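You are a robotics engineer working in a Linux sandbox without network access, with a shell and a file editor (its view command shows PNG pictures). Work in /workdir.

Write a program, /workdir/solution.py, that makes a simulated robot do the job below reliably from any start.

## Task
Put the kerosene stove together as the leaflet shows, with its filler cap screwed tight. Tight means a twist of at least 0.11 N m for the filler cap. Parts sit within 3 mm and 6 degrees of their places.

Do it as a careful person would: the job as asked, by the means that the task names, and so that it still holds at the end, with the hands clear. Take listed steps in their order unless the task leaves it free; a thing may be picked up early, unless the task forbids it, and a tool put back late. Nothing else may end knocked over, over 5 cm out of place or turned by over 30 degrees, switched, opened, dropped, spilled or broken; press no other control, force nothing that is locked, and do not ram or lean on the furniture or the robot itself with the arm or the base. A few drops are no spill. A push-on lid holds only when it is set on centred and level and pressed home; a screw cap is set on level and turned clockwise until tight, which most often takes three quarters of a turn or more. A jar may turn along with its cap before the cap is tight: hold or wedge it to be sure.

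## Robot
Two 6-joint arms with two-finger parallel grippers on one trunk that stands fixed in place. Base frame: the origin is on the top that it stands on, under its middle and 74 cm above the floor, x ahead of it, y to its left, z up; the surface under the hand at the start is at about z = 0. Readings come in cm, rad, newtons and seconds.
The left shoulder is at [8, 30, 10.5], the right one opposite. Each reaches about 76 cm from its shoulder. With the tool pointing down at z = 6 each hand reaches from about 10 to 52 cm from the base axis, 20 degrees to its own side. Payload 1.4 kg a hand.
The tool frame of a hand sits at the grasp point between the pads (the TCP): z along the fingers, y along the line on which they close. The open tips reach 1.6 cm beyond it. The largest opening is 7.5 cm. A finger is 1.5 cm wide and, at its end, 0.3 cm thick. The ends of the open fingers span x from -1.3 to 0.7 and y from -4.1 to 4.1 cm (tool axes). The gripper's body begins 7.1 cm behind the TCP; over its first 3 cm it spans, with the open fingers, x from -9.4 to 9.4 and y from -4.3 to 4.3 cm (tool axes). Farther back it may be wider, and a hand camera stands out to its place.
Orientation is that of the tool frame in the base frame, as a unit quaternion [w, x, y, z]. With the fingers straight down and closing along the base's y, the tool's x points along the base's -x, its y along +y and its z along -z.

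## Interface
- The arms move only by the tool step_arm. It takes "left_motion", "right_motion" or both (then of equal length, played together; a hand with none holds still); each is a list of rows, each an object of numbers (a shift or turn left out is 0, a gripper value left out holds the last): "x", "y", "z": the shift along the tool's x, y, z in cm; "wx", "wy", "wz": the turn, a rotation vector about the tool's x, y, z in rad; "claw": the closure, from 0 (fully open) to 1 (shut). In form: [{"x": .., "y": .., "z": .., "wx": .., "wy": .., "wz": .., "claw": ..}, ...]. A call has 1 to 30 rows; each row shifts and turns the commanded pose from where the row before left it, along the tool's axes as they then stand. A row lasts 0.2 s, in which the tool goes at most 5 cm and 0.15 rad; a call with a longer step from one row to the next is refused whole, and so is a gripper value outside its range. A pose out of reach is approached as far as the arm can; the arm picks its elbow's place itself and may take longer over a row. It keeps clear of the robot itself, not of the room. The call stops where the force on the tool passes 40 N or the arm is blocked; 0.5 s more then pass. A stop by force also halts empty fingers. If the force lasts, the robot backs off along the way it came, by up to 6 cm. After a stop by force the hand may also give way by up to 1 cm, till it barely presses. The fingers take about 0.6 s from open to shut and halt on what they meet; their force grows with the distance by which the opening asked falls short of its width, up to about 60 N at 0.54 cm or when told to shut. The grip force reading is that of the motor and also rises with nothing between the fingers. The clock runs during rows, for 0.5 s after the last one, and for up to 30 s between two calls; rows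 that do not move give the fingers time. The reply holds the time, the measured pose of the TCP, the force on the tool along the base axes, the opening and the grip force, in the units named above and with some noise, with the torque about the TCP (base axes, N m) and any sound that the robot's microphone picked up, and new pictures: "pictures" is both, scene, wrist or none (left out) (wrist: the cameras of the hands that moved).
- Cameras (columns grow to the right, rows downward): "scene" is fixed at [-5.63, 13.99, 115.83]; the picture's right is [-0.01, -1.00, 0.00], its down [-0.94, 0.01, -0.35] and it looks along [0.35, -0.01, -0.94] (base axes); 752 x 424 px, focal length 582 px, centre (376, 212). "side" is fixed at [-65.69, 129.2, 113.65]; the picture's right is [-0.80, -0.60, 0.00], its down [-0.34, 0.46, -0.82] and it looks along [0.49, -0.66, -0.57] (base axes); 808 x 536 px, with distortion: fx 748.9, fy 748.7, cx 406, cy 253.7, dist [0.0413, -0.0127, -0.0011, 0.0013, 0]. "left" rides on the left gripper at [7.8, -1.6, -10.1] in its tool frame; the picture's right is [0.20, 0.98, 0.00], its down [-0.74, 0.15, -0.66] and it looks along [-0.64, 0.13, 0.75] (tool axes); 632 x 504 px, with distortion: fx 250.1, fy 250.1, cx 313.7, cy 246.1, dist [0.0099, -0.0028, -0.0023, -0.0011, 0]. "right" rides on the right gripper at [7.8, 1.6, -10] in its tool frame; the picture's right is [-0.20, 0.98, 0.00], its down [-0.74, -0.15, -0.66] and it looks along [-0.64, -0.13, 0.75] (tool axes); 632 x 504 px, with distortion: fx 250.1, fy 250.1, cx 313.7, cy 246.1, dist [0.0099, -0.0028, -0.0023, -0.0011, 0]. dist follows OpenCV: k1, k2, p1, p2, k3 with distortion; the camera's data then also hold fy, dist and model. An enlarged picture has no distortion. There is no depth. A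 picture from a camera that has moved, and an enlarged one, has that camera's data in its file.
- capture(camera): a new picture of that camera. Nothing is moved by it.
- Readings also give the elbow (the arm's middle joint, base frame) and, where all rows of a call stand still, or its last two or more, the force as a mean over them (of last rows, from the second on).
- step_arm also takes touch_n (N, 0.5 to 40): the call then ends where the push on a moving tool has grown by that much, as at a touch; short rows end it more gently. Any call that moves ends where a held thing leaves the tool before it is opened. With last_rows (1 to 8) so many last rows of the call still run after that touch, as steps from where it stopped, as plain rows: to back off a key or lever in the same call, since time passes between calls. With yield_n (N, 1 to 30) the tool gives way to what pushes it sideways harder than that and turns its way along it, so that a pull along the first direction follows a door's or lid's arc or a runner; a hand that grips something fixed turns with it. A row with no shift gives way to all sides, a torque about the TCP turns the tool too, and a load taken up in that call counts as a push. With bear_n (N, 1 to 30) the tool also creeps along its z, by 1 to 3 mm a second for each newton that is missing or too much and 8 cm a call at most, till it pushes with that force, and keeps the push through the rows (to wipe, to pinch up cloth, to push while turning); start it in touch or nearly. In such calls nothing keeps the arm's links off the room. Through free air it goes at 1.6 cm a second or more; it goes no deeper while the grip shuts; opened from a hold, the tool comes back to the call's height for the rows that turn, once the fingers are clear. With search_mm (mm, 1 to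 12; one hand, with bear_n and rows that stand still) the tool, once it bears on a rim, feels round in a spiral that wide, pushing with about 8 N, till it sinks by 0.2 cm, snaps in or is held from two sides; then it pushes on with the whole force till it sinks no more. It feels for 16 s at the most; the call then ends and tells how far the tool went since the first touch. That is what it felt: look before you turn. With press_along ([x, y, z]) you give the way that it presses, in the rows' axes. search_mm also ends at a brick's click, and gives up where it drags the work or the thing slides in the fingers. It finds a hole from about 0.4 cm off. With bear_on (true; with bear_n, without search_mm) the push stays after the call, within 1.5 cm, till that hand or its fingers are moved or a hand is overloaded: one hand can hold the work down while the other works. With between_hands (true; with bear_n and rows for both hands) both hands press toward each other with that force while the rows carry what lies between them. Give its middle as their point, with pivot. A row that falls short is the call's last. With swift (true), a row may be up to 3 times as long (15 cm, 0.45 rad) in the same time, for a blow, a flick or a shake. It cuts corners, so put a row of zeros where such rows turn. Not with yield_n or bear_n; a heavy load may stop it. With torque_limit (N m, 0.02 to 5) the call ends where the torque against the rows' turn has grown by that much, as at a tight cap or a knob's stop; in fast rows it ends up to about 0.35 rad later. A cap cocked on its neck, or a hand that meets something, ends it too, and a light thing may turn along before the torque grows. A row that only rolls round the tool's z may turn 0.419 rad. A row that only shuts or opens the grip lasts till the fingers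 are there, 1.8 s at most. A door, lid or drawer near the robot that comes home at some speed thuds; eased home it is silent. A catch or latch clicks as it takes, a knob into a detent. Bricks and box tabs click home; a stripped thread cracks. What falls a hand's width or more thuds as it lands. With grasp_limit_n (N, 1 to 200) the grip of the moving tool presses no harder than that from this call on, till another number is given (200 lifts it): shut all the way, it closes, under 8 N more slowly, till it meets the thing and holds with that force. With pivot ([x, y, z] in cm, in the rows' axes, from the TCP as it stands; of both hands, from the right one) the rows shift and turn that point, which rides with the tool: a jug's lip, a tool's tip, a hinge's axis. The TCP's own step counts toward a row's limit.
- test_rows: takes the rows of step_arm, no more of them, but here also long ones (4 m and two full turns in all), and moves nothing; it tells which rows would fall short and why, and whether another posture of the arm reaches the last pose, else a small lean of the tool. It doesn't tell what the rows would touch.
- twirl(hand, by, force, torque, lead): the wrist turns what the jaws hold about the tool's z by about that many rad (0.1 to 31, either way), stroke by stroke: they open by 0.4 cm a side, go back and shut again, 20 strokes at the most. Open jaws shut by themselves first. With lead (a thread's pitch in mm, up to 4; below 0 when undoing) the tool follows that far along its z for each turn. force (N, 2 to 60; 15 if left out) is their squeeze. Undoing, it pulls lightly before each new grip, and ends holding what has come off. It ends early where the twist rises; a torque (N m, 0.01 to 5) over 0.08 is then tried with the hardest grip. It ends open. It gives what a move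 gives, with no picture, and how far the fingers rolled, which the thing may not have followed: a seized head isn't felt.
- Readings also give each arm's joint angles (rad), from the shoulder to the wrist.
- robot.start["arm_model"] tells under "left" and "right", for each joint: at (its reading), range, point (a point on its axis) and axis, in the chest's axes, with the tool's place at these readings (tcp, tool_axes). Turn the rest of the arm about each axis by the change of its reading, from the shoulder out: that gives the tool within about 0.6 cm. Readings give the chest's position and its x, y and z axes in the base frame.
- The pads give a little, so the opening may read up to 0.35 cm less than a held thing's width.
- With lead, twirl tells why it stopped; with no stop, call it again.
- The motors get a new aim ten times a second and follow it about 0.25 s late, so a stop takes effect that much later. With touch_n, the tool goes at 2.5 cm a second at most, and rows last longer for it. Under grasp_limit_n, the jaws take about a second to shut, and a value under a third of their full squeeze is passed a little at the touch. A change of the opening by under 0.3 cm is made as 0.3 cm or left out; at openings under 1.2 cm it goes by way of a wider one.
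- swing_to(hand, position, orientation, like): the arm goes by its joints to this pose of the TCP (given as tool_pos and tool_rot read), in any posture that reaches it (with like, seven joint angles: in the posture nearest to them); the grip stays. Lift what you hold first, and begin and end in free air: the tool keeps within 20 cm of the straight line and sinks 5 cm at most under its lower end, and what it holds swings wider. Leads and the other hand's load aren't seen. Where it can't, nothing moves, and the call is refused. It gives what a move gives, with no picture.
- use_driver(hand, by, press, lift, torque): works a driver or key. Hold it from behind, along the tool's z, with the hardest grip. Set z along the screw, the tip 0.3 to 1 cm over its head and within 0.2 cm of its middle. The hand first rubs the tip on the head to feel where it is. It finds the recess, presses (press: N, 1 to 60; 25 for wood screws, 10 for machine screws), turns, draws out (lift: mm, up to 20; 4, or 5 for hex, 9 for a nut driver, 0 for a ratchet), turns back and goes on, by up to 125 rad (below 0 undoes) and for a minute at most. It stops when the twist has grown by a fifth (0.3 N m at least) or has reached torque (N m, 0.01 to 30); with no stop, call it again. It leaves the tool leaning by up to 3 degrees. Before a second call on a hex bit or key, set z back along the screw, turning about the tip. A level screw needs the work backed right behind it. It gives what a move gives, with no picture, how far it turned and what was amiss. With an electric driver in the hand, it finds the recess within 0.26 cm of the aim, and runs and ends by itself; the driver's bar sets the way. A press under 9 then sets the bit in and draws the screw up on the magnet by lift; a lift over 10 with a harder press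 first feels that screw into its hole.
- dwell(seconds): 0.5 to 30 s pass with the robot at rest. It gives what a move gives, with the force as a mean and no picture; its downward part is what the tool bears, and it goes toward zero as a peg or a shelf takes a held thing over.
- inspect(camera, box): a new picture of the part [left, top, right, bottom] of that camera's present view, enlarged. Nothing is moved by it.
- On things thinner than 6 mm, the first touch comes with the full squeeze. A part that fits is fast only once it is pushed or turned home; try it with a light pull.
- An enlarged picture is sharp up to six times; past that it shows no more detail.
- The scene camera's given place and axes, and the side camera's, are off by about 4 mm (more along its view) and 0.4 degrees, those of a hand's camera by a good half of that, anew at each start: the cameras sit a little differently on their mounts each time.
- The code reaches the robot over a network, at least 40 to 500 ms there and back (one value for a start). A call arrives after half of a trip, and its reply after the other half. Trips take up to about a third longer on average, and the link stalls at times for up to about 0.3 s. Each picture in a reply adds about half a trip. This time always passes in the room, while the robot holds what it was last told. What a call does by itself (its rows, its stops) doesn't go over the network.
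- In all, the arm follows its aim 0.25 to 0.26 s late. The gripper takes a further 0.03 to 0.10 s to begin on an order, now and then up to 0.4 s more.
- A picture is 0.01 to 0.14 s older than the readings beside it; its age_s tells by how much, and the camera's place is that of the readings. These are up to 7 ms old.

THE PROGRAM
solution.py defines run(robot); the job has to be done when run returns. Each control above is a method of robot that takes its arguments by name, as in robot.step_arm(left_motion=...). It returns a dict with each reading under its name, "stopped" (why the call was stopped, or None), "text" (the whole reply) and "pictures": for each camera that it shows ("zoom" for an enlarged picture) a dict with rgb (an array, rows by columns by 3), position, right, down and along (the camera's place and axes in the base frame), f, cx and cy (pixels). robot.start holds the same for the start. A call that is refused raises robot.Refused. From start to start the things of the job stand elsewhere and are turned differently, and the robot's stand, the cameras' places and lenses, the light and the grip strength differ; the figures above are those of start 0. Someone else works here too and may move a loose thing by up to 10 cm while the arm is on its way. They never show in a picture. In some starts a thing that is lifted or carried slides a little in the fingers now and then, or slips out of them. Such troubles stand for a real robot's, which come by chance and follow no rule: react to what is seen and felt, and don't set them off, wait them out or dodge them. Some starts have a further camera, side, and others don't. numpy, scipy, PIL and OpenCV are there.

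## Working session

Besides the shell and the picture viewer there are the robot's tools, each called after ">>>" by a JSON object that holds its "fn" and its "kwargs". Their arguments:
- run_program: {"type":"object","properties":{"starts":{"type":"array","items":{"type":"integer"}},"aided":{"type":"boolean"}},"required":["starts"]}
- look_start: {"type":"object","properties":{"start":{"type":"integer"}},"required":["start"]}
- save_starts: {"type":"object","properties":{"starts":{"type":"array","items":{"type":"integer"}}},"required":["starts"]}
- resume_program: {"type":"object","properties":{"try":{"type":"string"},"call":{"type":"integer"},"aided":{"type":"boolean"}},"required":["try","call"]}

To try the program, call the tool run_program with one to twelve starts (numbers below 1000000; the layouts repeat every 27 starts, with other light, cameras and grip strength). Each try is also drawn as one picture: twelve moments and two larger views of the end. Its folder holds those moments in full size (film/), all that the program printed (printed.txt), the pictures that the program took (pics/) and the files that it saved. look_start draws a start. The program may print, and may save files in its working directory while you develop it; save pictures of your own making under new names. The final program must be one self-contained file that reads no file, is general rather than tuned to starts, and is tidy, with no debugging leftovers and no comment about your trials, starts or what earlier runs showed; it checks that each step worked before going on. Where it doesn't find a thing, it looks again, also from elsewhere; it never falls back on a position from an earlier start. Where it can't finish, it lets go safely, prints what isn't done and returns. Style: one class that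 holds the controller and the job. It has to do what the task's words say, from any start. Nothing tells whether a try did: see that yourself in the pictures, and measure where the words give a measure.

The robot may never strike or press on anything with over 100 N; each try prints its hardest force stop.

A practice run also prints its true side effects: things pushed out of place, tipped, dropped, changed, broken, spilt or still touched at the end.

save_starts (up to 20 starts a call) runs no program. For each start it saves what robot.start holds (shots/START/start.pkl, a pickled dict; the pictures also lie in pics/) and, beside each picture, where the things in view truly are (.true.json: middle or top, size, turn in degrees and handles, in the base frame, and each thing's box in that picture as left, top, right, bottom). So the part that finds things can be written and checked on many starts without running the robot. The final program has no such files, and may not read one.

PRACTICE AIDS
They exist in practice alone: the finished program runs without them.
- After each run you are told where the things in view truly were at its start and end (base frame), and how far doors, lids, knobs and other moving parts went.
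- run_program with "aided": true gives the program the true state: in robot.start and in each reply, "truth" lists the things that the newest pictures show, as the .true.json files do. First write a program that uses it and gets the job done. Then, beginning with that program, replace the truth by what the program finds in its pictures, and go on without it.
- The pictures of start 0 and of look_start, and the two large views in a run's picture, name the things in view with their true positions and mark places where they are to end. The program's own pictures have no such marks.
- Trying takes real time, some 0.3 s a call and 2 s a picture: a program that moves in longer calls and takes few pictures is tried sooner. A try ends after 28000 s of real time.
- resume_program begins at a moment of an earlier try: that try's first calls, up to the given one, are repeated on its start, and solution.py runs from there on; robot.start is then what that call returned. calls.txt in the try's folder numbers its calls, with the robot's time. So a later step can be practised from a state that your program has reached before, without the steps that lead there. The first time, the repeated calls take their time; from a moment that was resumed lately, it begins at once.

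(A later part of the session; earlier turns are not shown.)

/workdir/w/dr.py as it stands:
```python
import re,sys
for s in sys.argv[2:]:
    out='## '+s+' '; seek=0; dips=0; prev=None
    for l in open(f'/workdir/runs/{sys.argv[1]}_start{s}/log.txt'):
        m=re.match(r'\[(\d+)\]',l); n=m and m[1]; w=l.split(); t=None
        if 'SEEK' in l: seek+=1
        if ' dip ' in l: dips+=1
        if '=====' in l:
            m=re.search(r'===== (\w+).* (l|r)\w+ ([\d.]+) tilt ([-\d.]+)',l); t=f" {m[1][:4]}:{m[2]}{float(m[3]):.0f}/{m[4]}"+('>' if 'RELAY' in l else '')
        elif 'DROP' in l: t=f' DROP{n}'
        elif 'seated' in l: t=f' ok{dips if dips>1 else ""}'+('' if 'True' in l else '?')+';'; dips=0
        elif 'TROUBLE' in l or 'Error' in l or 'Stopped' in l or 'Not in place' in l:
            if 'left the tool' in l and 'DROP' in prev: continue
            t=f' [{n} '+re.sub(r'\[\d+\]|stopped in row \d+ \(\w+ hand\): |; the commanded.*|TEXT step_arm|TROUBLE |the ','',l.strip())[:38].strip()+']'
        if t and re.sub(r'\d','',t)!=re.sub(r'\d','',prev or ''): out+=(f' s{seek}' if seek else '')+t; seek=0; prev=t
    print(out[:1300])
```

>>> {"fn": "run_program", "kwargs": {"starts": [119,121,122,123,124,125,126,128,129,130,132,133]}}

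```text
start 119: the program ran to its end; ended at 1338 s after 698 calls; force stops 0; side effects: none; picture: runs/033_start119/film.png
truly, at the start (base frame, cm): stove tank middle [35.1, 14.6, 5.2], turned -86.0 degrees; wick tube middle [14.9, -10.9, 4.0], turned -98.0 degrees; wick tube middle [14.4, -14.5, 4.0], turned -98.0 degrees; wick tube middle [13.8, -18.0, 4.0], turned -98.0 degrees; wick tube middle [13.3, -21.6, 4.0], turned -98.0 degrees; wick tube middle [19.2, -11.6, 4.0], turned -98.0 degrees; wick tube middle [18.7, -15.1, 4.0], turned -98.0 degrees; wick tube middle [18.2, -18.7, 4.0], turned -98.0 degrees; wick tube middle [17.7, -22.3, 4.0], turned -98.0 degrees; draught drum middle [45.9, -9.7, 3.9], turned -88.0 degrees; wide burner sleeve middle [34.2, -32.3, 4.9], turned -6.0 degrees; narrow burner sleeve middle [29.3, -4.1, 5.7], turned 169.0 degrees; flame spreader middle [10.6, -0.5, 1.5], turned 93.0 degrees; stove leg middle [20.7, 47.9, 8.3], turned -100.0 degrees; stove leg middle [20.0, 44.0, 8.3], turned -100.0 degrees; stove leg middle [19.3, 40.0, 8.3], turned -100.0 degrees
truly, at the end (base frame, cm): stove tank middle [35.1, 14.6, 5.2], turned -86.0 degrees; wick tube middle [36.4, 18.6, 9.4], turned -41.0 degrees; wick tube middle [36.9, 10.8, 9.4], turned -70.0 degrees; wick tube middle [31.2, 12.7, 9.4], turned -55.0 degrees; wick tube middle [31.0, 16.0, 9.4], turned -40.0 degrees; wick tube middle [38.9, 16.4, 9.4], turned 7.0 degrees; wick tube middle [39.2, 13.2, 9.4], turned -27.0 degrees; wick tube middle [33.1, 18.5, 9.4], turned -73.0 degrees; wick tube middle [33.7, 10.5, 9.4], turned -28.0 degrees; draught drum middle [35.1, 14.5, 12.7], turned -55.0 degrees; wide burner sleeve middle [35.1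, 14.7, 13.7], turned 44.0 degrees; narrow burner sleeve middle [35.2, 14.6, 14.5], turned -172.0 degrees; flame spreader middle [35.2, 14.5, 20.8], turned 149.0 degrees; stove leg middle [45.0, 15.3, 13.7], turned 120.0 degrees; stove leg middle [30.7, 5.6, 13.7], turned 139.0 degrees; stove leg middle [29.5, 22.9, 13.7], turned -137.0 degrees

start 121: the program ran to its end; ended at 968 s after 556 calls; force stops 0; side effects: none; picture: runs/033_start121/film.png
truly, at the start (base frame, cm): stove tank middle [39.7, -4.7, 5.2], turned -4.0 degrees; wick tube middle [17.7, -32.5, 4.0], turned -92.0 degrees; wick tube middle [17.6, -36.1, 4.0], turned -92.0 degrees; wick tube middle [17.4, -39.7, 4.0], turned -92.0 degrees; wick tube middle [17.3, -43.3, 4.0], turned -92.0 degrees; wick tube middle [22.1, -32.6, 4.0], turned -92.0 degrees; wick tube middle [22.0, -36.2, 4.0], turned -92.0 degrees; wick tube middle [21.8, -39.8, 4.0], turned -92.0 degrees; wick tube middle [21.7, -43.4, 4.0], turned -92.0 degrees; draught drum middle [46.9, -32.5, 3.9], turned -86.0 degrees; wide burner sleeve middle [38.0, -52.7, 4.9], turned 46.0 degrees; narrow burner sleeve middle [23.5, -54.6, 5.7], turned -71.0 degrees; flame spreader middle [16.0, -12.7, 1.5], turned 145.0 degrees; stove leg middle [15.7, 18.3, 8.3], turned -62.0 degrees; stove leg middle [17.6, 14.8, 8.3], turned -62.0 degrees; stove leg middle [19.5, 11.2, 8.3], turned -62.0 degrees
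truly, at the end (base frame, cm): stove tank middle [39.7, -4.7, 5.2], turned -4.0 degrees; wick tube middle [35.5, -6.1, 9.4], turned -3.0 degrees; wick tube middle [35.8, -2.8, 9.4], turned 27.0 degrees; wick tube middle [38.2, -0.6, 9.4], turned 25.0 degrees; wick tube middle [41.0, -8.8, 9.4], turned -64.0 degrees; wick tube middle [41.6, -0.9, 9.4], turned 25.0 degrees; wick tube middle [37.8, -8.6, 9.4], turned -62.0 degrees; wick tube middle [43.7, -3.3, 9.4], turned 11.0 degrees; wick tube middle [43.5, -6.6, 9.4], turned -51.0 degrees; draught drum middle [39.7, -4.6, 12.7], turned -44.0 degrees; wide burner sleeve middle [39.7, -4.6, 13.7], turned 118.0 degrees; narrow burner sleeve middle [39.6, -4.7, 14.5], turned 28.0 degrees; flame spreader middle [39.6, -4.7, 20.8], turned 82.0 degrees; stove leg middle [30.7, -9.0, 13.7], turned -94.0 degrees; stove leg middle [40.3, 5.3, 13.7], turned -108.0 degrees; stove leg middle [48.0, -10.2, 13.7], turned -110.0 degrees

start 122: the program ran to its end; ended at 1097 s after 557 calls; force stops 0; side effects: none; picture: runs/033_start122/film.png
truly, at the start (base frame, cm): stove tank middle [32.3, 16.2, 5.2], turned -86.0 degrees; wick tube middle [16.1, -5.6, 4.0], turned -89.0 degrees; wick tube middle [16.1, -9.2, 4.0], turned -89.0 degrees; wick tube middle [16.2, -12.8, 4.0], turned -89.0 degrees; wick tube middle [16.2, -16.4, 4.0], turned -89.0 degrees; wick tube middle [20.5, -5.6, 4.0], turned -89.0 degrees; wick tube middle [20.5, -9.2, 4.0], turned -89.0 degrees; wick tube middle [20.6, -12.8, 4.0], turned -89.0 degrees; wick tube middle [20.6, -16.4, 4.0], turned -89.0 degrees; draught drum middle [47.7, -9.4, 3.9], turned -92.0 degrees; wide burner sleeve middle [31.3, -18.6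, 4.9], turned 87.0 degrees; narrow burner sleeve middle [34.6, -5.0, 5.7], turned 106.0 degrees; flame spreader middle [22.6, -35.2, 1.5], turned 78.0 degrees; stove leg middle [22.1, 48.9, 8.3], turned -93.0 degrees; stove leg middle [21.9, 44.9, 8.3], turned -93.0 degrees; stove leg middle [21.7, 40.9, 8.3], turned -93.0 degrees
truly, at the end (base frame, cm): stove tank middle [32.3, 16.3, 5.2], turned -86.0 degrees; wick tube middle [36.1, 18.2, 9.4], turned 20.0 degrees; wick tube middle [28.4, 14.4, 9.4], turned -52.0 degrees; wick tube middle [34.2, 12.5, 9.4], turned -58.0 degrees; wick tube middle [28.2, 17.6, 9.4], turned -40.0 degrees; wick tube middle [30.3, 20.1, 9.4], turned -26.0 degrees; wick tube middle [36.4, 15.0, 9.4], turned -39.0 degrees; wick tube middle [33.6, 20.3, 9.4], turned -40.0 degrees; wick tube middle [30.9, 12.2, 9.4], turned -38.0 degrees; draught drum middle [32.4, 16.2, 12.7], turned -73.0 degrees; wide burner sleeve middle [32.3, 16.2, 13.7], turned 124.0 degrees; narrow burner sleeve middle [32.4, 16.2, 14.5], turned 125.0 degrees; flame spreader middle [32.4, 16.3, 20.8], turned -158.0 degrees; stove leg middle [42.3, 17.0, 13.7], turned 123.0 degrees; stove leg middle [28.0, 7.2, 13.7], turned 124.0 degrees; stove leg middle [26.6, 24.5, 13.7], turned -145.0 degrees

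start 123: the program ran to its end; ended at 1030 s after 592 calls; force stops 0; side effects: none; picture: runs/033_start123/film.png
truly, at the start (base frame, cm): stove tank middle [36.4, 6.1, 5.2], turned -94.0 degrees; wick tube middle [22.0, -21.2, 4.0], turned -89.0 degrees; wick tube middle [22.1, -24.8, 4.0], turned -89.0 degrees; wick tube middle [22.1, -28.4, 4.0], turned -89.0 degrees; wick tube middle [22.2, -32.0, 4.0], turned -89.0 degrees; wick tube middle [26.4, -21.1, 4.0], turned -89.0 degrees; wick tube middle [26.5, -24.7, 4.0], turned -89.0 degrees; wick tube middle [26.5, -28.3, 4.0], turned -89.0 degrees; wick tube middle [26.6, -31.9, 4.0], turned -89.0 degrees; draught drum middle [40.6, -20.7, 3.9], turned -174.0 degrees; wide burner sleeve middle [36.7, -43.6, 4.9], turned -90.0 degrees; narrow burner sleeve middle [13.8, -41.5, 5.7], turned -120.0 degrees; flame spreader middle [11.6, -9.2, 1.5], turned -105.0 degrees; stove leg middle [21.7, 33.6, 8.3], turned -107.0 degrees; stove leg middle [20.5, 29.8, 8.3], turned -107.0 degrees; stove leg middle [19.3, 25.9, 8.3], turned -107.0 degrees
truly, at the end (base frame, cm): stove tank middle [36.3, 6.1, 5.2], turned -94.0 degrees; wick tube middle [35.0, 10.1, 9.4], turned -112.0 degrees; wick tube middle [34.3, 2.2, 9.4], turned -6.0 degrees; wick tube middle [37.7, 2.1, 9.4], turned 8.0 degrees; wick tube middle [32.2, 4.7, 9.4], turned 24.0 degrees; wick tube middle [38.2, 9.9, 9.4], turned -18.0 degrees; wick tube middle [32.5, 8.1, 9.4], turned -82.0 degrees; wick tube middle [40.1, 4.1, 9.4], turned -107.0 degrees; wick tube middle [40.4, 7.4, 9.4], turned 22.0 degrees; draught drum middle [36.3, 6.2, 12.7], turned -146.0 degrees; wide burner sleeve middle [36.3, 6.0,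 13.7], turned -26.0 degrees; narrow burner sleeve middle [36.4, 6.2, 14.5], turned 26.0 degrees; flame spreader middle [36.3, 6.2, 20.8], turned -169.0 degrees; stove leg middle [30.7, -2.2, 13.7], turned -154.0 degrees; stove leg middle [32.0, 15.1, 13.7], turned -107.0 degrees; stove leg middle [46.3, 5.4, 13.7], turned -122.0 degrees

start 124: the program ran to its end; ended at 1076 s after 624 calls; force stops 0; side effects: none; picture: runs/033_start124/film.png
truly, at the start (base frame, cm): stove tank middle [35.0, 25.0, 5.2], turned -90.0 degrees; wick tube middle [10.9, 0.9, 4.0], turned -71.0 degrees; wick tube middle [12.1, -2.5, 4.0], turned -71.0 degrees; wick tube middle [13.3, -5.9, 4.0], turned -71.0 degrees; wick tube middle [14.4, -9.3, 4.0], turned -71.0 degrees; wick tube middle [15.1, 2.3, 4.0], turned -71.0 degrees; wick tube middle [16.2, -1.1, 4.0], turned -71.0 degrees; wick tube middle [17.4, -4.5, 4.0], turned -71.0 degrees; wick tube middle [18.6, -7.9, 4.0], turned -71.0 degrees; draught drum middle [41.5, 0.3, 3.9], turned -79.0 degrees; wide burner sleeve middle [48.1, -18.3, 4.9], turned -86.0 degrees; narrow burner sleeve middle [54.2, 17.5, 5.7], turned 135.0 degrees; flame spreader middle [15.5, 15.8, 1.5], turned 124.0 degrees; stove leg middle [15.2, 51.1, 8.3], turned -119.0 degrees; stove leg middle [13.3, 47.5, 8.3], turned -119.0 degrees; stove leg middle [11.4, 44.0, 8.3], turned -119.0 degrees
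truly, at the end (base frame, cm): stove tank middle [35.0, 25.0, 5.2], turned -90.0 degrees; wick tube middle [36.7, 29.0, 9.4], turned 47.0 degrees; wick tube middle [39.0, 23.4, 9.4], turned -32.0 degrees; wick tube middle [31.0, 23.4, 9.4], turned -32.0 degrees; wick tube middle [31.1, 26.6, 9.4], turned -15.0 degrees; wick tube middle [36.7, 21.1, 9.4], turned -62.0 degrees; wick tube middle [38.9, 26.7, 9.4], turned 33.0 degrees; wick tube middle [33.4, 29.0, 9.4], turned 0.0 degrees; wick tube middle [33.4, 21.1, 9.4], turned -14.0 degrees; draught drum middle [35.1, 25.0, 12.7], turned -50.0 degrees; wide burner sleeve middle [35.0, 25.1, 13.7], turned -39.0 degrees; narrow burner sleeve middle [35.1, 25.1, 14.5], turned 105.0 degrees; flame spreader middle [35.0, 25.1, 20.8], turned 108.0 degrees; stove leg middle [45.0, 25.0, 13.7], turned 115.0 degrees; stove leg middle [30.0, 16.4, 13.7], turned 165.0 degrees; stove leg middle [30.0, 33.7, 13.7], turned 137.0 degrees

start 125: the program ran to its end; ended at 1215 s after 525 calls; force stops 0; side effects: none; picture: runs/033_start125/film.png
truly, at the start (base frame, cm): stove tank middle [32.5, 16.5, 5.2], turned -89.0 degrees; wick tube middle [15.3, -8.6, 4.0], turned -84.0 degrees; wick tube middle [15.7, -12.2, 4.0], turned -84.0 degrees; wick tube middle [16.1, -15.8, 4.0], turned -84.0 degrees; wick tube middle [16.5, -19.4, 4.0], turned -84.0 degrees; wick tube middle [19.7, -8.2, 4.0], turned -84.0 degrees; wick tube middle [20.1, -11.8, 4.0], turned -84.0 degrees; wick tube middle [20.5, -15.3, 4.0], turned -84.0 degrees; wick tube middle [20.8, -18.9, 4.0], turned -84.0 degrees; draught drum middle [45.8, -13.2, 3.9], turned 68.0 degrees; wide burner sleeve middle [43.4, -38.3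, 4.9], turned 80.0 degrees; narrow burner sleeve middle [28.6, -6.9, 5.7], turned -83.0 degrees; flame spreader middle [24.3, -35.5, 1.5], turned -170.0 degrees; stove leg middle [20.0, 44.4, 8.3], turned -86.0 degrees; stove leg middle [20.2, 40.4, 8.3], turned -86.0 degrees; stove leg middle [20.5, 36.4, 8.3], turned -86.0 degrees
truly, at the end (base frame, cm): stove tank middle [32.5, 16.5, 5.2], turned -89.0 degrees; wick tube middle [36.5, 15.0, 9.4], turned -45.0 degrees; wick tube middle [30.8, 20.4, 9.4], turned 3.0 degrees; wick tube middle [28.5, 14.9, 9.4], turned -45.0 degrees; wick tube middle [30.9, 12.6, 9.4], turned -28.0 degrees; wick tube middle [36.5, 18.3, 9.4], turned 18.0 degrees; wick tube middle [34.3, 12.6, 9.4], turned -76.0 degrees; wick tube middle [34.1, 20.6, 9.4], turned -46.0 degrees; wick tube middle [28.5, 18.1, 9.4], turned -45.0 degrees; draught drum middle [32.6, 16.5, 12.7], turned 99.0 degrees; wide burner sleeve middle [32.5, 16.7, 13.7], turned 163.0 degrees; narrow burner sleeve middle [32.6, 16.6, 14.5], turned -52.0 degrees; flame spreader middle [32.6, 16.6, 20.8], turned -155.0 degrees; stove leg middle [20.0, 44.4, 8.3], turned -86.0 degrees; stove leg middle [58.5, 11.6, 0.7], turned 1.0 degrees; stove leg middle [20.4, 36.5, 8.3], turned -86.0 degrees

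start 126: the program ran to its end; ended at 904 s after 485 calls; force stops 0; side effects: none; picture: runs/033_start126/film.png
truly, at the start (base frame, cm): stove tank middle [32.5, -23.4, 5.2], turned -81.0 degrees; wick tube middle [12.5, -48.1, 4.0], turned -89.0 degrees; wick tube middle [12.6, -51.6, 4.0], turned -89.0 degrees; wick tube middle [12.6, -55.2, 4.0], turned -89.0 degrees; wick tube middle [12.7, -58.8, 4.0], turned -89.0 degrees; wick tube middle [16.9, -48.0, 4.0], turned -89.0 degrees; wick tube middle [17.0, -51.6, 4.0], turned -89.0 degrees; wick tube middle [17.0, -55.2, 4.0], turned -89.0 degrees; wick tube middle [17.1, -58.8, 4.0], turned -89.0 degrees; draught drum middle [48.9, -49.4, 3.9], turned -86.0 degrees; wide burner sleeve middle [38.8, -74.7, 4.9], turned -64.0 degrees; narrow burner sleeve middle [23.9, -44.2, 5.7], turned -76.0 degrees; flame spreader middle [17.7, -67.8, 1.5], turned -59.0 degrees; stove leg middle [11.3, -1.8, 8.3], turned -84.0 degrees; stove leg middle [11.7, -5.7, 8.3], turned -84.0 degrees; stove leg middle [12.2, -9.7, 8.3], turned -84.0 degrees
truly, at the end (base frame, cm): stove tank middle [32.5, -23.4, 5.2], turned -81.0 degrees; wick tube middle [34.8, -27.0, 9.4], turned -83.0 degrees; wick tube middle [33.5, -19.2, 9.4], turned 59.0 degrees; wick tube middle [28.3, -22.4, 9.4], turned 25.0 degrees; wick tube middle [30.2, -19.7, 9.4], turned 8.0 degrees; wick tube middle [31.4, -27.5, 9.4], turned -20.0 degrees; wick tube middle [36.6, -24.4, 9.4], turned -23.0 degrees; wick tube middle [36.2, -21.1, 9.4], turned -6.0 degrees; wick tube middle [28.8, -25.6, 9.4], turned 11.0 degrees; draught drum middle [32.5, -23.5, 12.7], turned -46.0 degrees; wide burner sleeve middle [32.6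, -23.5, 13.7], turned 10.0 degrees; narrow burner sleeve middle [32.6, -23.4, 14.5], turned -37.0 degrees; flame spreader middle [32.6, -23.4, 20.8], turned 24.0 degrees; stove leg middle [42.4, -21.8, 13.7], turned 139.0 degrees; stove leg middle [26.3, -15.6, 13.7], turned -145.0 degrees; stove leg middle [28.9, -32.7, 13.7], turned -142.0 degrees

start 128: the program ran to its end; ended at 1007 s after 565 calls; force stops 0; side effects: none; picture: runs/033_start128/film.png
truly, at the start (base frame, cm): stove tank middle [44.6, 15.6, 5.2], turned -1.0 degrees; wick tube middle [26.2, -4.3, 4.0], turned -106.0 degrees; wick tube middle [25.2, -7.7, 4.0], turned -106.0 degrees; wick tube middle [24.2, -11.2, 4.0], turned -106.0 degrees; wick tube middle [23.2, -14.6, 4.0], turned -106.0 degrees; wick tube middle [30.5, -5.5, 4.0], turned -106.0 degrees; wick tube middle [29.4, -9.0, 4.0], turned -106.0 degrees; wick tube middle [28.4, -12.4, 4.0], turned -106.0 degrees; wick tube middle [27.4, -15.9, 4.0], turned -106.0 degrees; draught drum middle [44.0, -7.2, 3.9], turned -80.0 degrees; wide burner sleeve middle [38.4, -28.7, 4.9], turned -153.0 degrees; narrow burner sleeve middle [1.4, -14.3, 5.7], turned -46.0 degrees; flame spreader middle [7.3, 10.3, 1.5], turned -9.0 degrees; stove leg middle [24.2, 46.3, 8.3], turned -104.0 degrees; stove leg middle [23.2, 42.4, 8.3], turned -104.0 degrees; stove leg middle [22.2, 38.5, 8.3], turned -104.0 degrees
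truly, at the end (base frame, cm): stove tank middle [44.5, 15.6, 5.2], turned -1.0 degrees; wick tube middle [46.2, 19.5, 9.4], turned -62.0 degrees; wick tube middle [46.1, 11.6, 9.4], turned -110.0 degrees; wick tube middle [48.4, 13.9, 9.4], turned -31.0 degrees; wick tube middle [42.9, 11.6, 9.4], turned -60.0 degrees; wick tube middle [43.0, 19.6, 9.4], turned -45.0 degrees; wick tube middle [48.5, 17.1, 9.4], turned -30.0 degrees; wick tube middle [40.5, 17.2, 9.4], turned -60.0 degrees; wick tube middle [40.5, 14.0, 9.4], turned -60.0 degrees; draught drum middle [44.6, 15.5, 12.7], turned -64.0 degrees; wide burner sleeve middle [44.6, 15.6, 13.7], turned -19.0 degrees; narrow burner sleeve middle [44.6, 15.5, 14.5], turned 59.0 degrees; flame spreader middle [44.7, 15.5, 20.8], turned 18.0 degrees; stove leg middle [53.1, 10.5, 13.7], turned -133.0 degrees; stove leg middle [44.7, 25.7, 13.7], turned 180.0 degrees; stove leg middle [35.8, 10.7, 13.7], turned -137.0 degrees

start 129: the program ran to its end; ended at 844 s after 498 calls; force stops 0; side effects: none; picture: runs/033_start129/film.png
truly, at the start (base frame, cm): stove tank middle [29.9, 25.9, 5.2], turned -97.0 degrees; wick tube middle [12.3, -3.2, 4.0], turned -67.0 degrees; wick tube middle [13.7, -6.5, 4.0], turned -67.0 degrees; wick tube middle [15.1, -9.8, 4.0], turned -67.0 degrees; wick tube middle [16.5, -13.2, 4.0], turned -67.0 degrees; wick tube middle [16.4, -1.5, 4.0], turned -67.0 degrees; wick tube middle [17.8, -4.8, 4.0], turned -67.0 degrees; wick tube middle [19.1, -8.1, 4.0], turned -67.0 degrees; wick tube middle [20.5, -11.5, 4.0], turned -67.0 degrees; draught drum middle [35.7, 0.6, 3.9], turned -86.0 degrees; wide burner sleeve middle [37.0, -18.6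, 4.9], turned -123.0 degrees; narrow burner sleeve middle [0.1, 10.1, 5.7], turned -2.0 degrees; flame spreader middle [0.7, -12.7, 1.5], turned -170.0 degrees; stove leg middle [13.2, 57.7, 8.3], turned -94.0 degrees; stove leg middle [13.0, 53.7, 8.3], turned -94.0 degrees; stove leg middle [12.7, 49.7, 8.3], turned -94.0 degrees
truly, at the end (base frame, cm): stove tank middle [29.9, 25.9, 5.2], turned -97.0 degrees; wick tube middle [31.0, 21.8, 9.4], turned -54.0 degrees; wick tube middle [27.7, 22.2, 9.4], turned -23.0 degrees; wick tube middle [28.6, 30.0, 9.4], turned -7.0 degrees; wick tube middle [25.7, 24.8, 9.4], turned 10.0 degrees; wick tube middle [31.9, 29.6, 9.4], turned 42.0 degrees; wick tube middle [33.9, 27.1, 9.4], turned 26.0 degrees; wick tube middle [33.6, 23.8, 9.4], turned -6.0 degrees; wick tube middle [26.0, 28.0, 9.4], turned -22.0 degrees; draught drum middle [29.8, 25.9, 12.7], turned -33.0 degrees; wide burner sleeve middle [29.8, 26.0, 13.7], turned -88.0 degrees; narrow burner sleeve middle [30.0, 26.0, 14.5], turned 127.0 degrees; flame spreader middle [30.0, 25.9, 20.8], turned -83.0 degrees; stove leg middle [39.8, 24.8, 13.7], turned -137.0 degrees; stove leg middle [25.9, 35.1, 13.7], turned -155.0 degrees; stove leg middle [23.8, 17.9, 13.7], turned 173.0 degrees

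start 130: the program ran to its end; ended at 816 s after 496 calls; force stops 0; side effects: none; picture: runs/033_start130/film.png
truly, at the start (base frame, cm): stove tank middle [38.2, -12.7, 5.2], turned -82.0 degrees; wick tube middle [25.5, -35.1, 4.0], turned -82.0 degrees; wick tube middle [26.0, -38.6, 4.0], turned -82.0 degrees; wick tube middle [26.5, -42.2, 4.0], turned -82.0 degrees; wick tube middle [27.0, -45.8, 4.0], turned -82.0 degrees; wick tube middle [29.9, -34.5, 4.0], turned -82.0 degrees; wick tube middle [30.4, -38.1, 4.0], turned -82.0 degrees; wick tube middle [30.9, -41.6, 4.0], turned -82.0 degrees; wick tube middle [31.4, -45.2, 4.0], turned -82.0 degrees; draught drum middle [45.2, -40.5, 3.9], turned -80.0 degrees; wide burner sleeve middle [45.1, -65.4, 4.9], turned -61.0 degrees; narrow burner sleeve middle [16.4, -47.9, 5.7], turned -129.0 degrees; flame spreader middle [13.0, -7.2, 1.5], turned 98.0 degrees; stove leg middle [21.3, 14.1, 8.3], turned -81.0 degrees; stove leg middle [22.0, 10.2, 8.3], turned -81.0 degrees; stove leg middle [22.6, 6.2, 8.3], turned -81.0 degrees
truly, at the end (base frame, cm): stove tank middle [38.2, -12.7, 5.2], turned -82.0 degrees; wick tube middle [37.1, -16.8, 9.4], turned 5.0 degrees; wick tube middle [35.9, -9.0, 9.4], turned -38.0 degrees; wick tube middle [40.3, -16.4, 9.4], turned 28.0 degrees; wick tube middle [41.8, -10.5, 9.4], turned 24.0 degrees; wick tube middle [39.2, -8.6, 9.4], turned -18.0 degrees; wick tube middle [42.3, -13.7, 9.4], turned -84.0 degrees; wick tube middle [34.0, -11.7, 9.4], turned 57.0 degrees; wick tube middle [34.4, -14.9, 9.4], turned -6.0 degrees; draught drum middle [38.2, -12.6, 12.7], turned -42.0 degrees; wide burner sleeve middle [38.3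, -12.6, 13.7], turned 5.0 degrees; narrow burner sleeve middle [38.1, -12.6, 14.5], turned -61.0 degrees; flame spreader middle [38.1, -12.6, 20.8], turned 31.0 degrees; stove leg middle [34.5, -22.0, 13.7], turned -126.0 degrees; stove leg middle [32.0, -4.8, 13.7], turned -96.0 degrees; stove leg middle [48.1, -11.2, 13.7], turned -79.0 degrees

start 132: the program ran to its end; ended at 948 s after 551 calls; force stops 0; side effects: none; picture: runs/033_start132/film.png
truly, at the start (base frame, cm): stove tank middle [38.7, -6.6, 5.2], turned -88.0 degrees; wick tube middle [20.0, -31.4, 4.0], turned -89.0 degrees; wick tube middle [20.0, -35.0, 4.0], turned -89.0 degrees; wick tube middle [20.1, -38.6, 4.0], turned -89.0 degrees; wick tube middle [20.1, -42.2, 4.0], turned -89.0 degrees; wick tube middle [24.4, -31.4, 4.0], turned -89.0 degrees; wick tube middle [24.4, -35.0, 4.0], turned -89.0 degrees; wick tube middle [24.5, -38.6, 4.0], turned -89.0 degrees; wick tube middle [24.5, -42.2, 4.0], turned -89.0 degrees; draught drum middle [45.5, -28.5, 3.9], turned -90.0 degrees; wide burner sleeve middle [43.7, -49.7, 4.9], turned -7.0 degrees; narrow burner sleeve middle [16.4, -22.5, 5.7], turned -8.0 degrees; flame spreader middle [14.8, -5.0, 1.5], turned -49.0 degrees; stove leg middle [16.4, 12.8, 8.3], turned -114.0 degrees; stove leg middle [14.7, 9.1, 8.3], turned -114.0 degrees; stove leg middle [13.1, 5.5, 8.3], turned -114.0 degrees
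truly, at the end (base frame, cm): stove tank middle [38.7, -6.6, 5.2], turned -88.0 degrees; wick tube middle [40.4, -10.5, 9.4], turned -118.0 degrees; wick tube middle [37.2, -10.6, 9.4], turned -103.0 degrees; wick tube middle [42.6, -8.1, 9.4], turned -102.0 degrees; wick tube middle [40.2, -2.6, 9.4], turned -27.0 degrees; wick tube middle [36.8, -2.7, 9.4], turned -121.0 degrees; wick tube middle [34.6, -5.1, 9.4], turned -59.0 degrees; wick tube middle [34.7, -8.4, 9.4], turned 3.0 degrees; wick tube middle [42.5, -4.9, 9.4], turned -58.0 degrees; draught drum middle [38.8, -6.6, 12.7], turned -57.0 degrees; wide burner sleeve middle [38.7, -6.5, 13.7], turned 54.0 degrees; narrow burner sleeve middle [38.8, -6.6, 14.5], turned -51.0 degrees; flame spreader middle [38.8, -6.5, 20.8], turned -109.0 degrees; stove leg middle [48.7, -6.2, 13.7], turned -164.0 degrees; stove leg middle [33.4, 1.9, 13.7], turned -116.0 degrees; stove leg middle [34.0, -15.4, 13.7], turned -164.0 degrees

start 133: the program ran to its end; ended at 789 s after 497 calls; force stops 0; side effects: none; picture: runs/033_start133/film.png
truly, at the start (base frame, cm): stove tank middle [34.7, 4.7, 5.2], turned -97.0 degrees; wick tube middle [27.6, -12.5, 4.0], turned -87.0 degrees; wick tube middle [27.8, -16.1, 4.0], turned -87.0 degrees; wick tube middle [27.9, -19.7, 4.0], turned -87.0 degrees; wick tube middle [28.1, -23.3, 4.0], turned -87.0 degrees; wick tube middle [32.0, -12.3, 4.0], turned -87.0 degrees; wick tube middle [32.2, -15.9, 4.0], turned -87.0 degrees; wick tube middle [32.3, -19.5, 4.0], turned -87.0 degrees; wick tube middle [32.5, -23.1, 4.0], turned -87.0 degrees; draught drum middle [46.5, -19.6, 3.9], turned -77.0 degrees; wide burner sleeve middle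 [51.9, -43.1, 4.9], turned -143.0 degrees; narrow burner sleeve middle [24.2, -36.5, 5.7], turned -23.0 degrees; flame spreader middle [9.3, -10.0, 1.5], turned -87.0 degrees; stove leg middle [19.6, 38.0, 8.3], turned -80.0 degrees; stove leg middle [20.3, 34.0, 8.3], turned -80.0 degrees; stove leg middle [21.0, 30.1, 8.3], turned -80.0 degrees
truly, at the end (base frame, cm): stove tank middle [34.7, 4.7, 5.2], turned -97.0 degrees; wick tube middle [33.5, 8.8, 9.4], turned -35.0 degrees; wick tube middle [35.8, 0.6, 9.4], turned -83.0 degrees; wick tube middle [38.8, 5.8, 9.4], turned -83.0 degrees; wick tube middle [36.8, 8.4, 9.4], turned -36.0 degrees; wick tube middle [32.5, 0.9, 9.4], turned -67.0 degrees; wick tube middle [30.9, 6.7, 9.4], turned -38.0 degrees; wick tube middle [38.4, 2.5, 9.4], turned -35.0 degrees; wick tube middle [30.5, 3.5, 9.4], turned -69.0 degrees; draught drum middle [34.7, 4.7, 12.7], turned -39.0 degrees; wide burner sleeve middle [34.7, 4.7, 13.7], turned -93.0 degrees; narrow burner sleeve middle [34.7, 4.7, 14.5], turned 92.0 degrees; flame spreader middle [34.8, 4.8, 20.8], turned -64.0 degrees; stove leg middle [44.6, 3.5, 13.7], turned -113.0 degrees; stove leg middle [30.8, 13.9, 13.7], turned -96.0 degrees; stove leg middle [28.7, -3.3, 13.7], turned 173.0 degrees
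```

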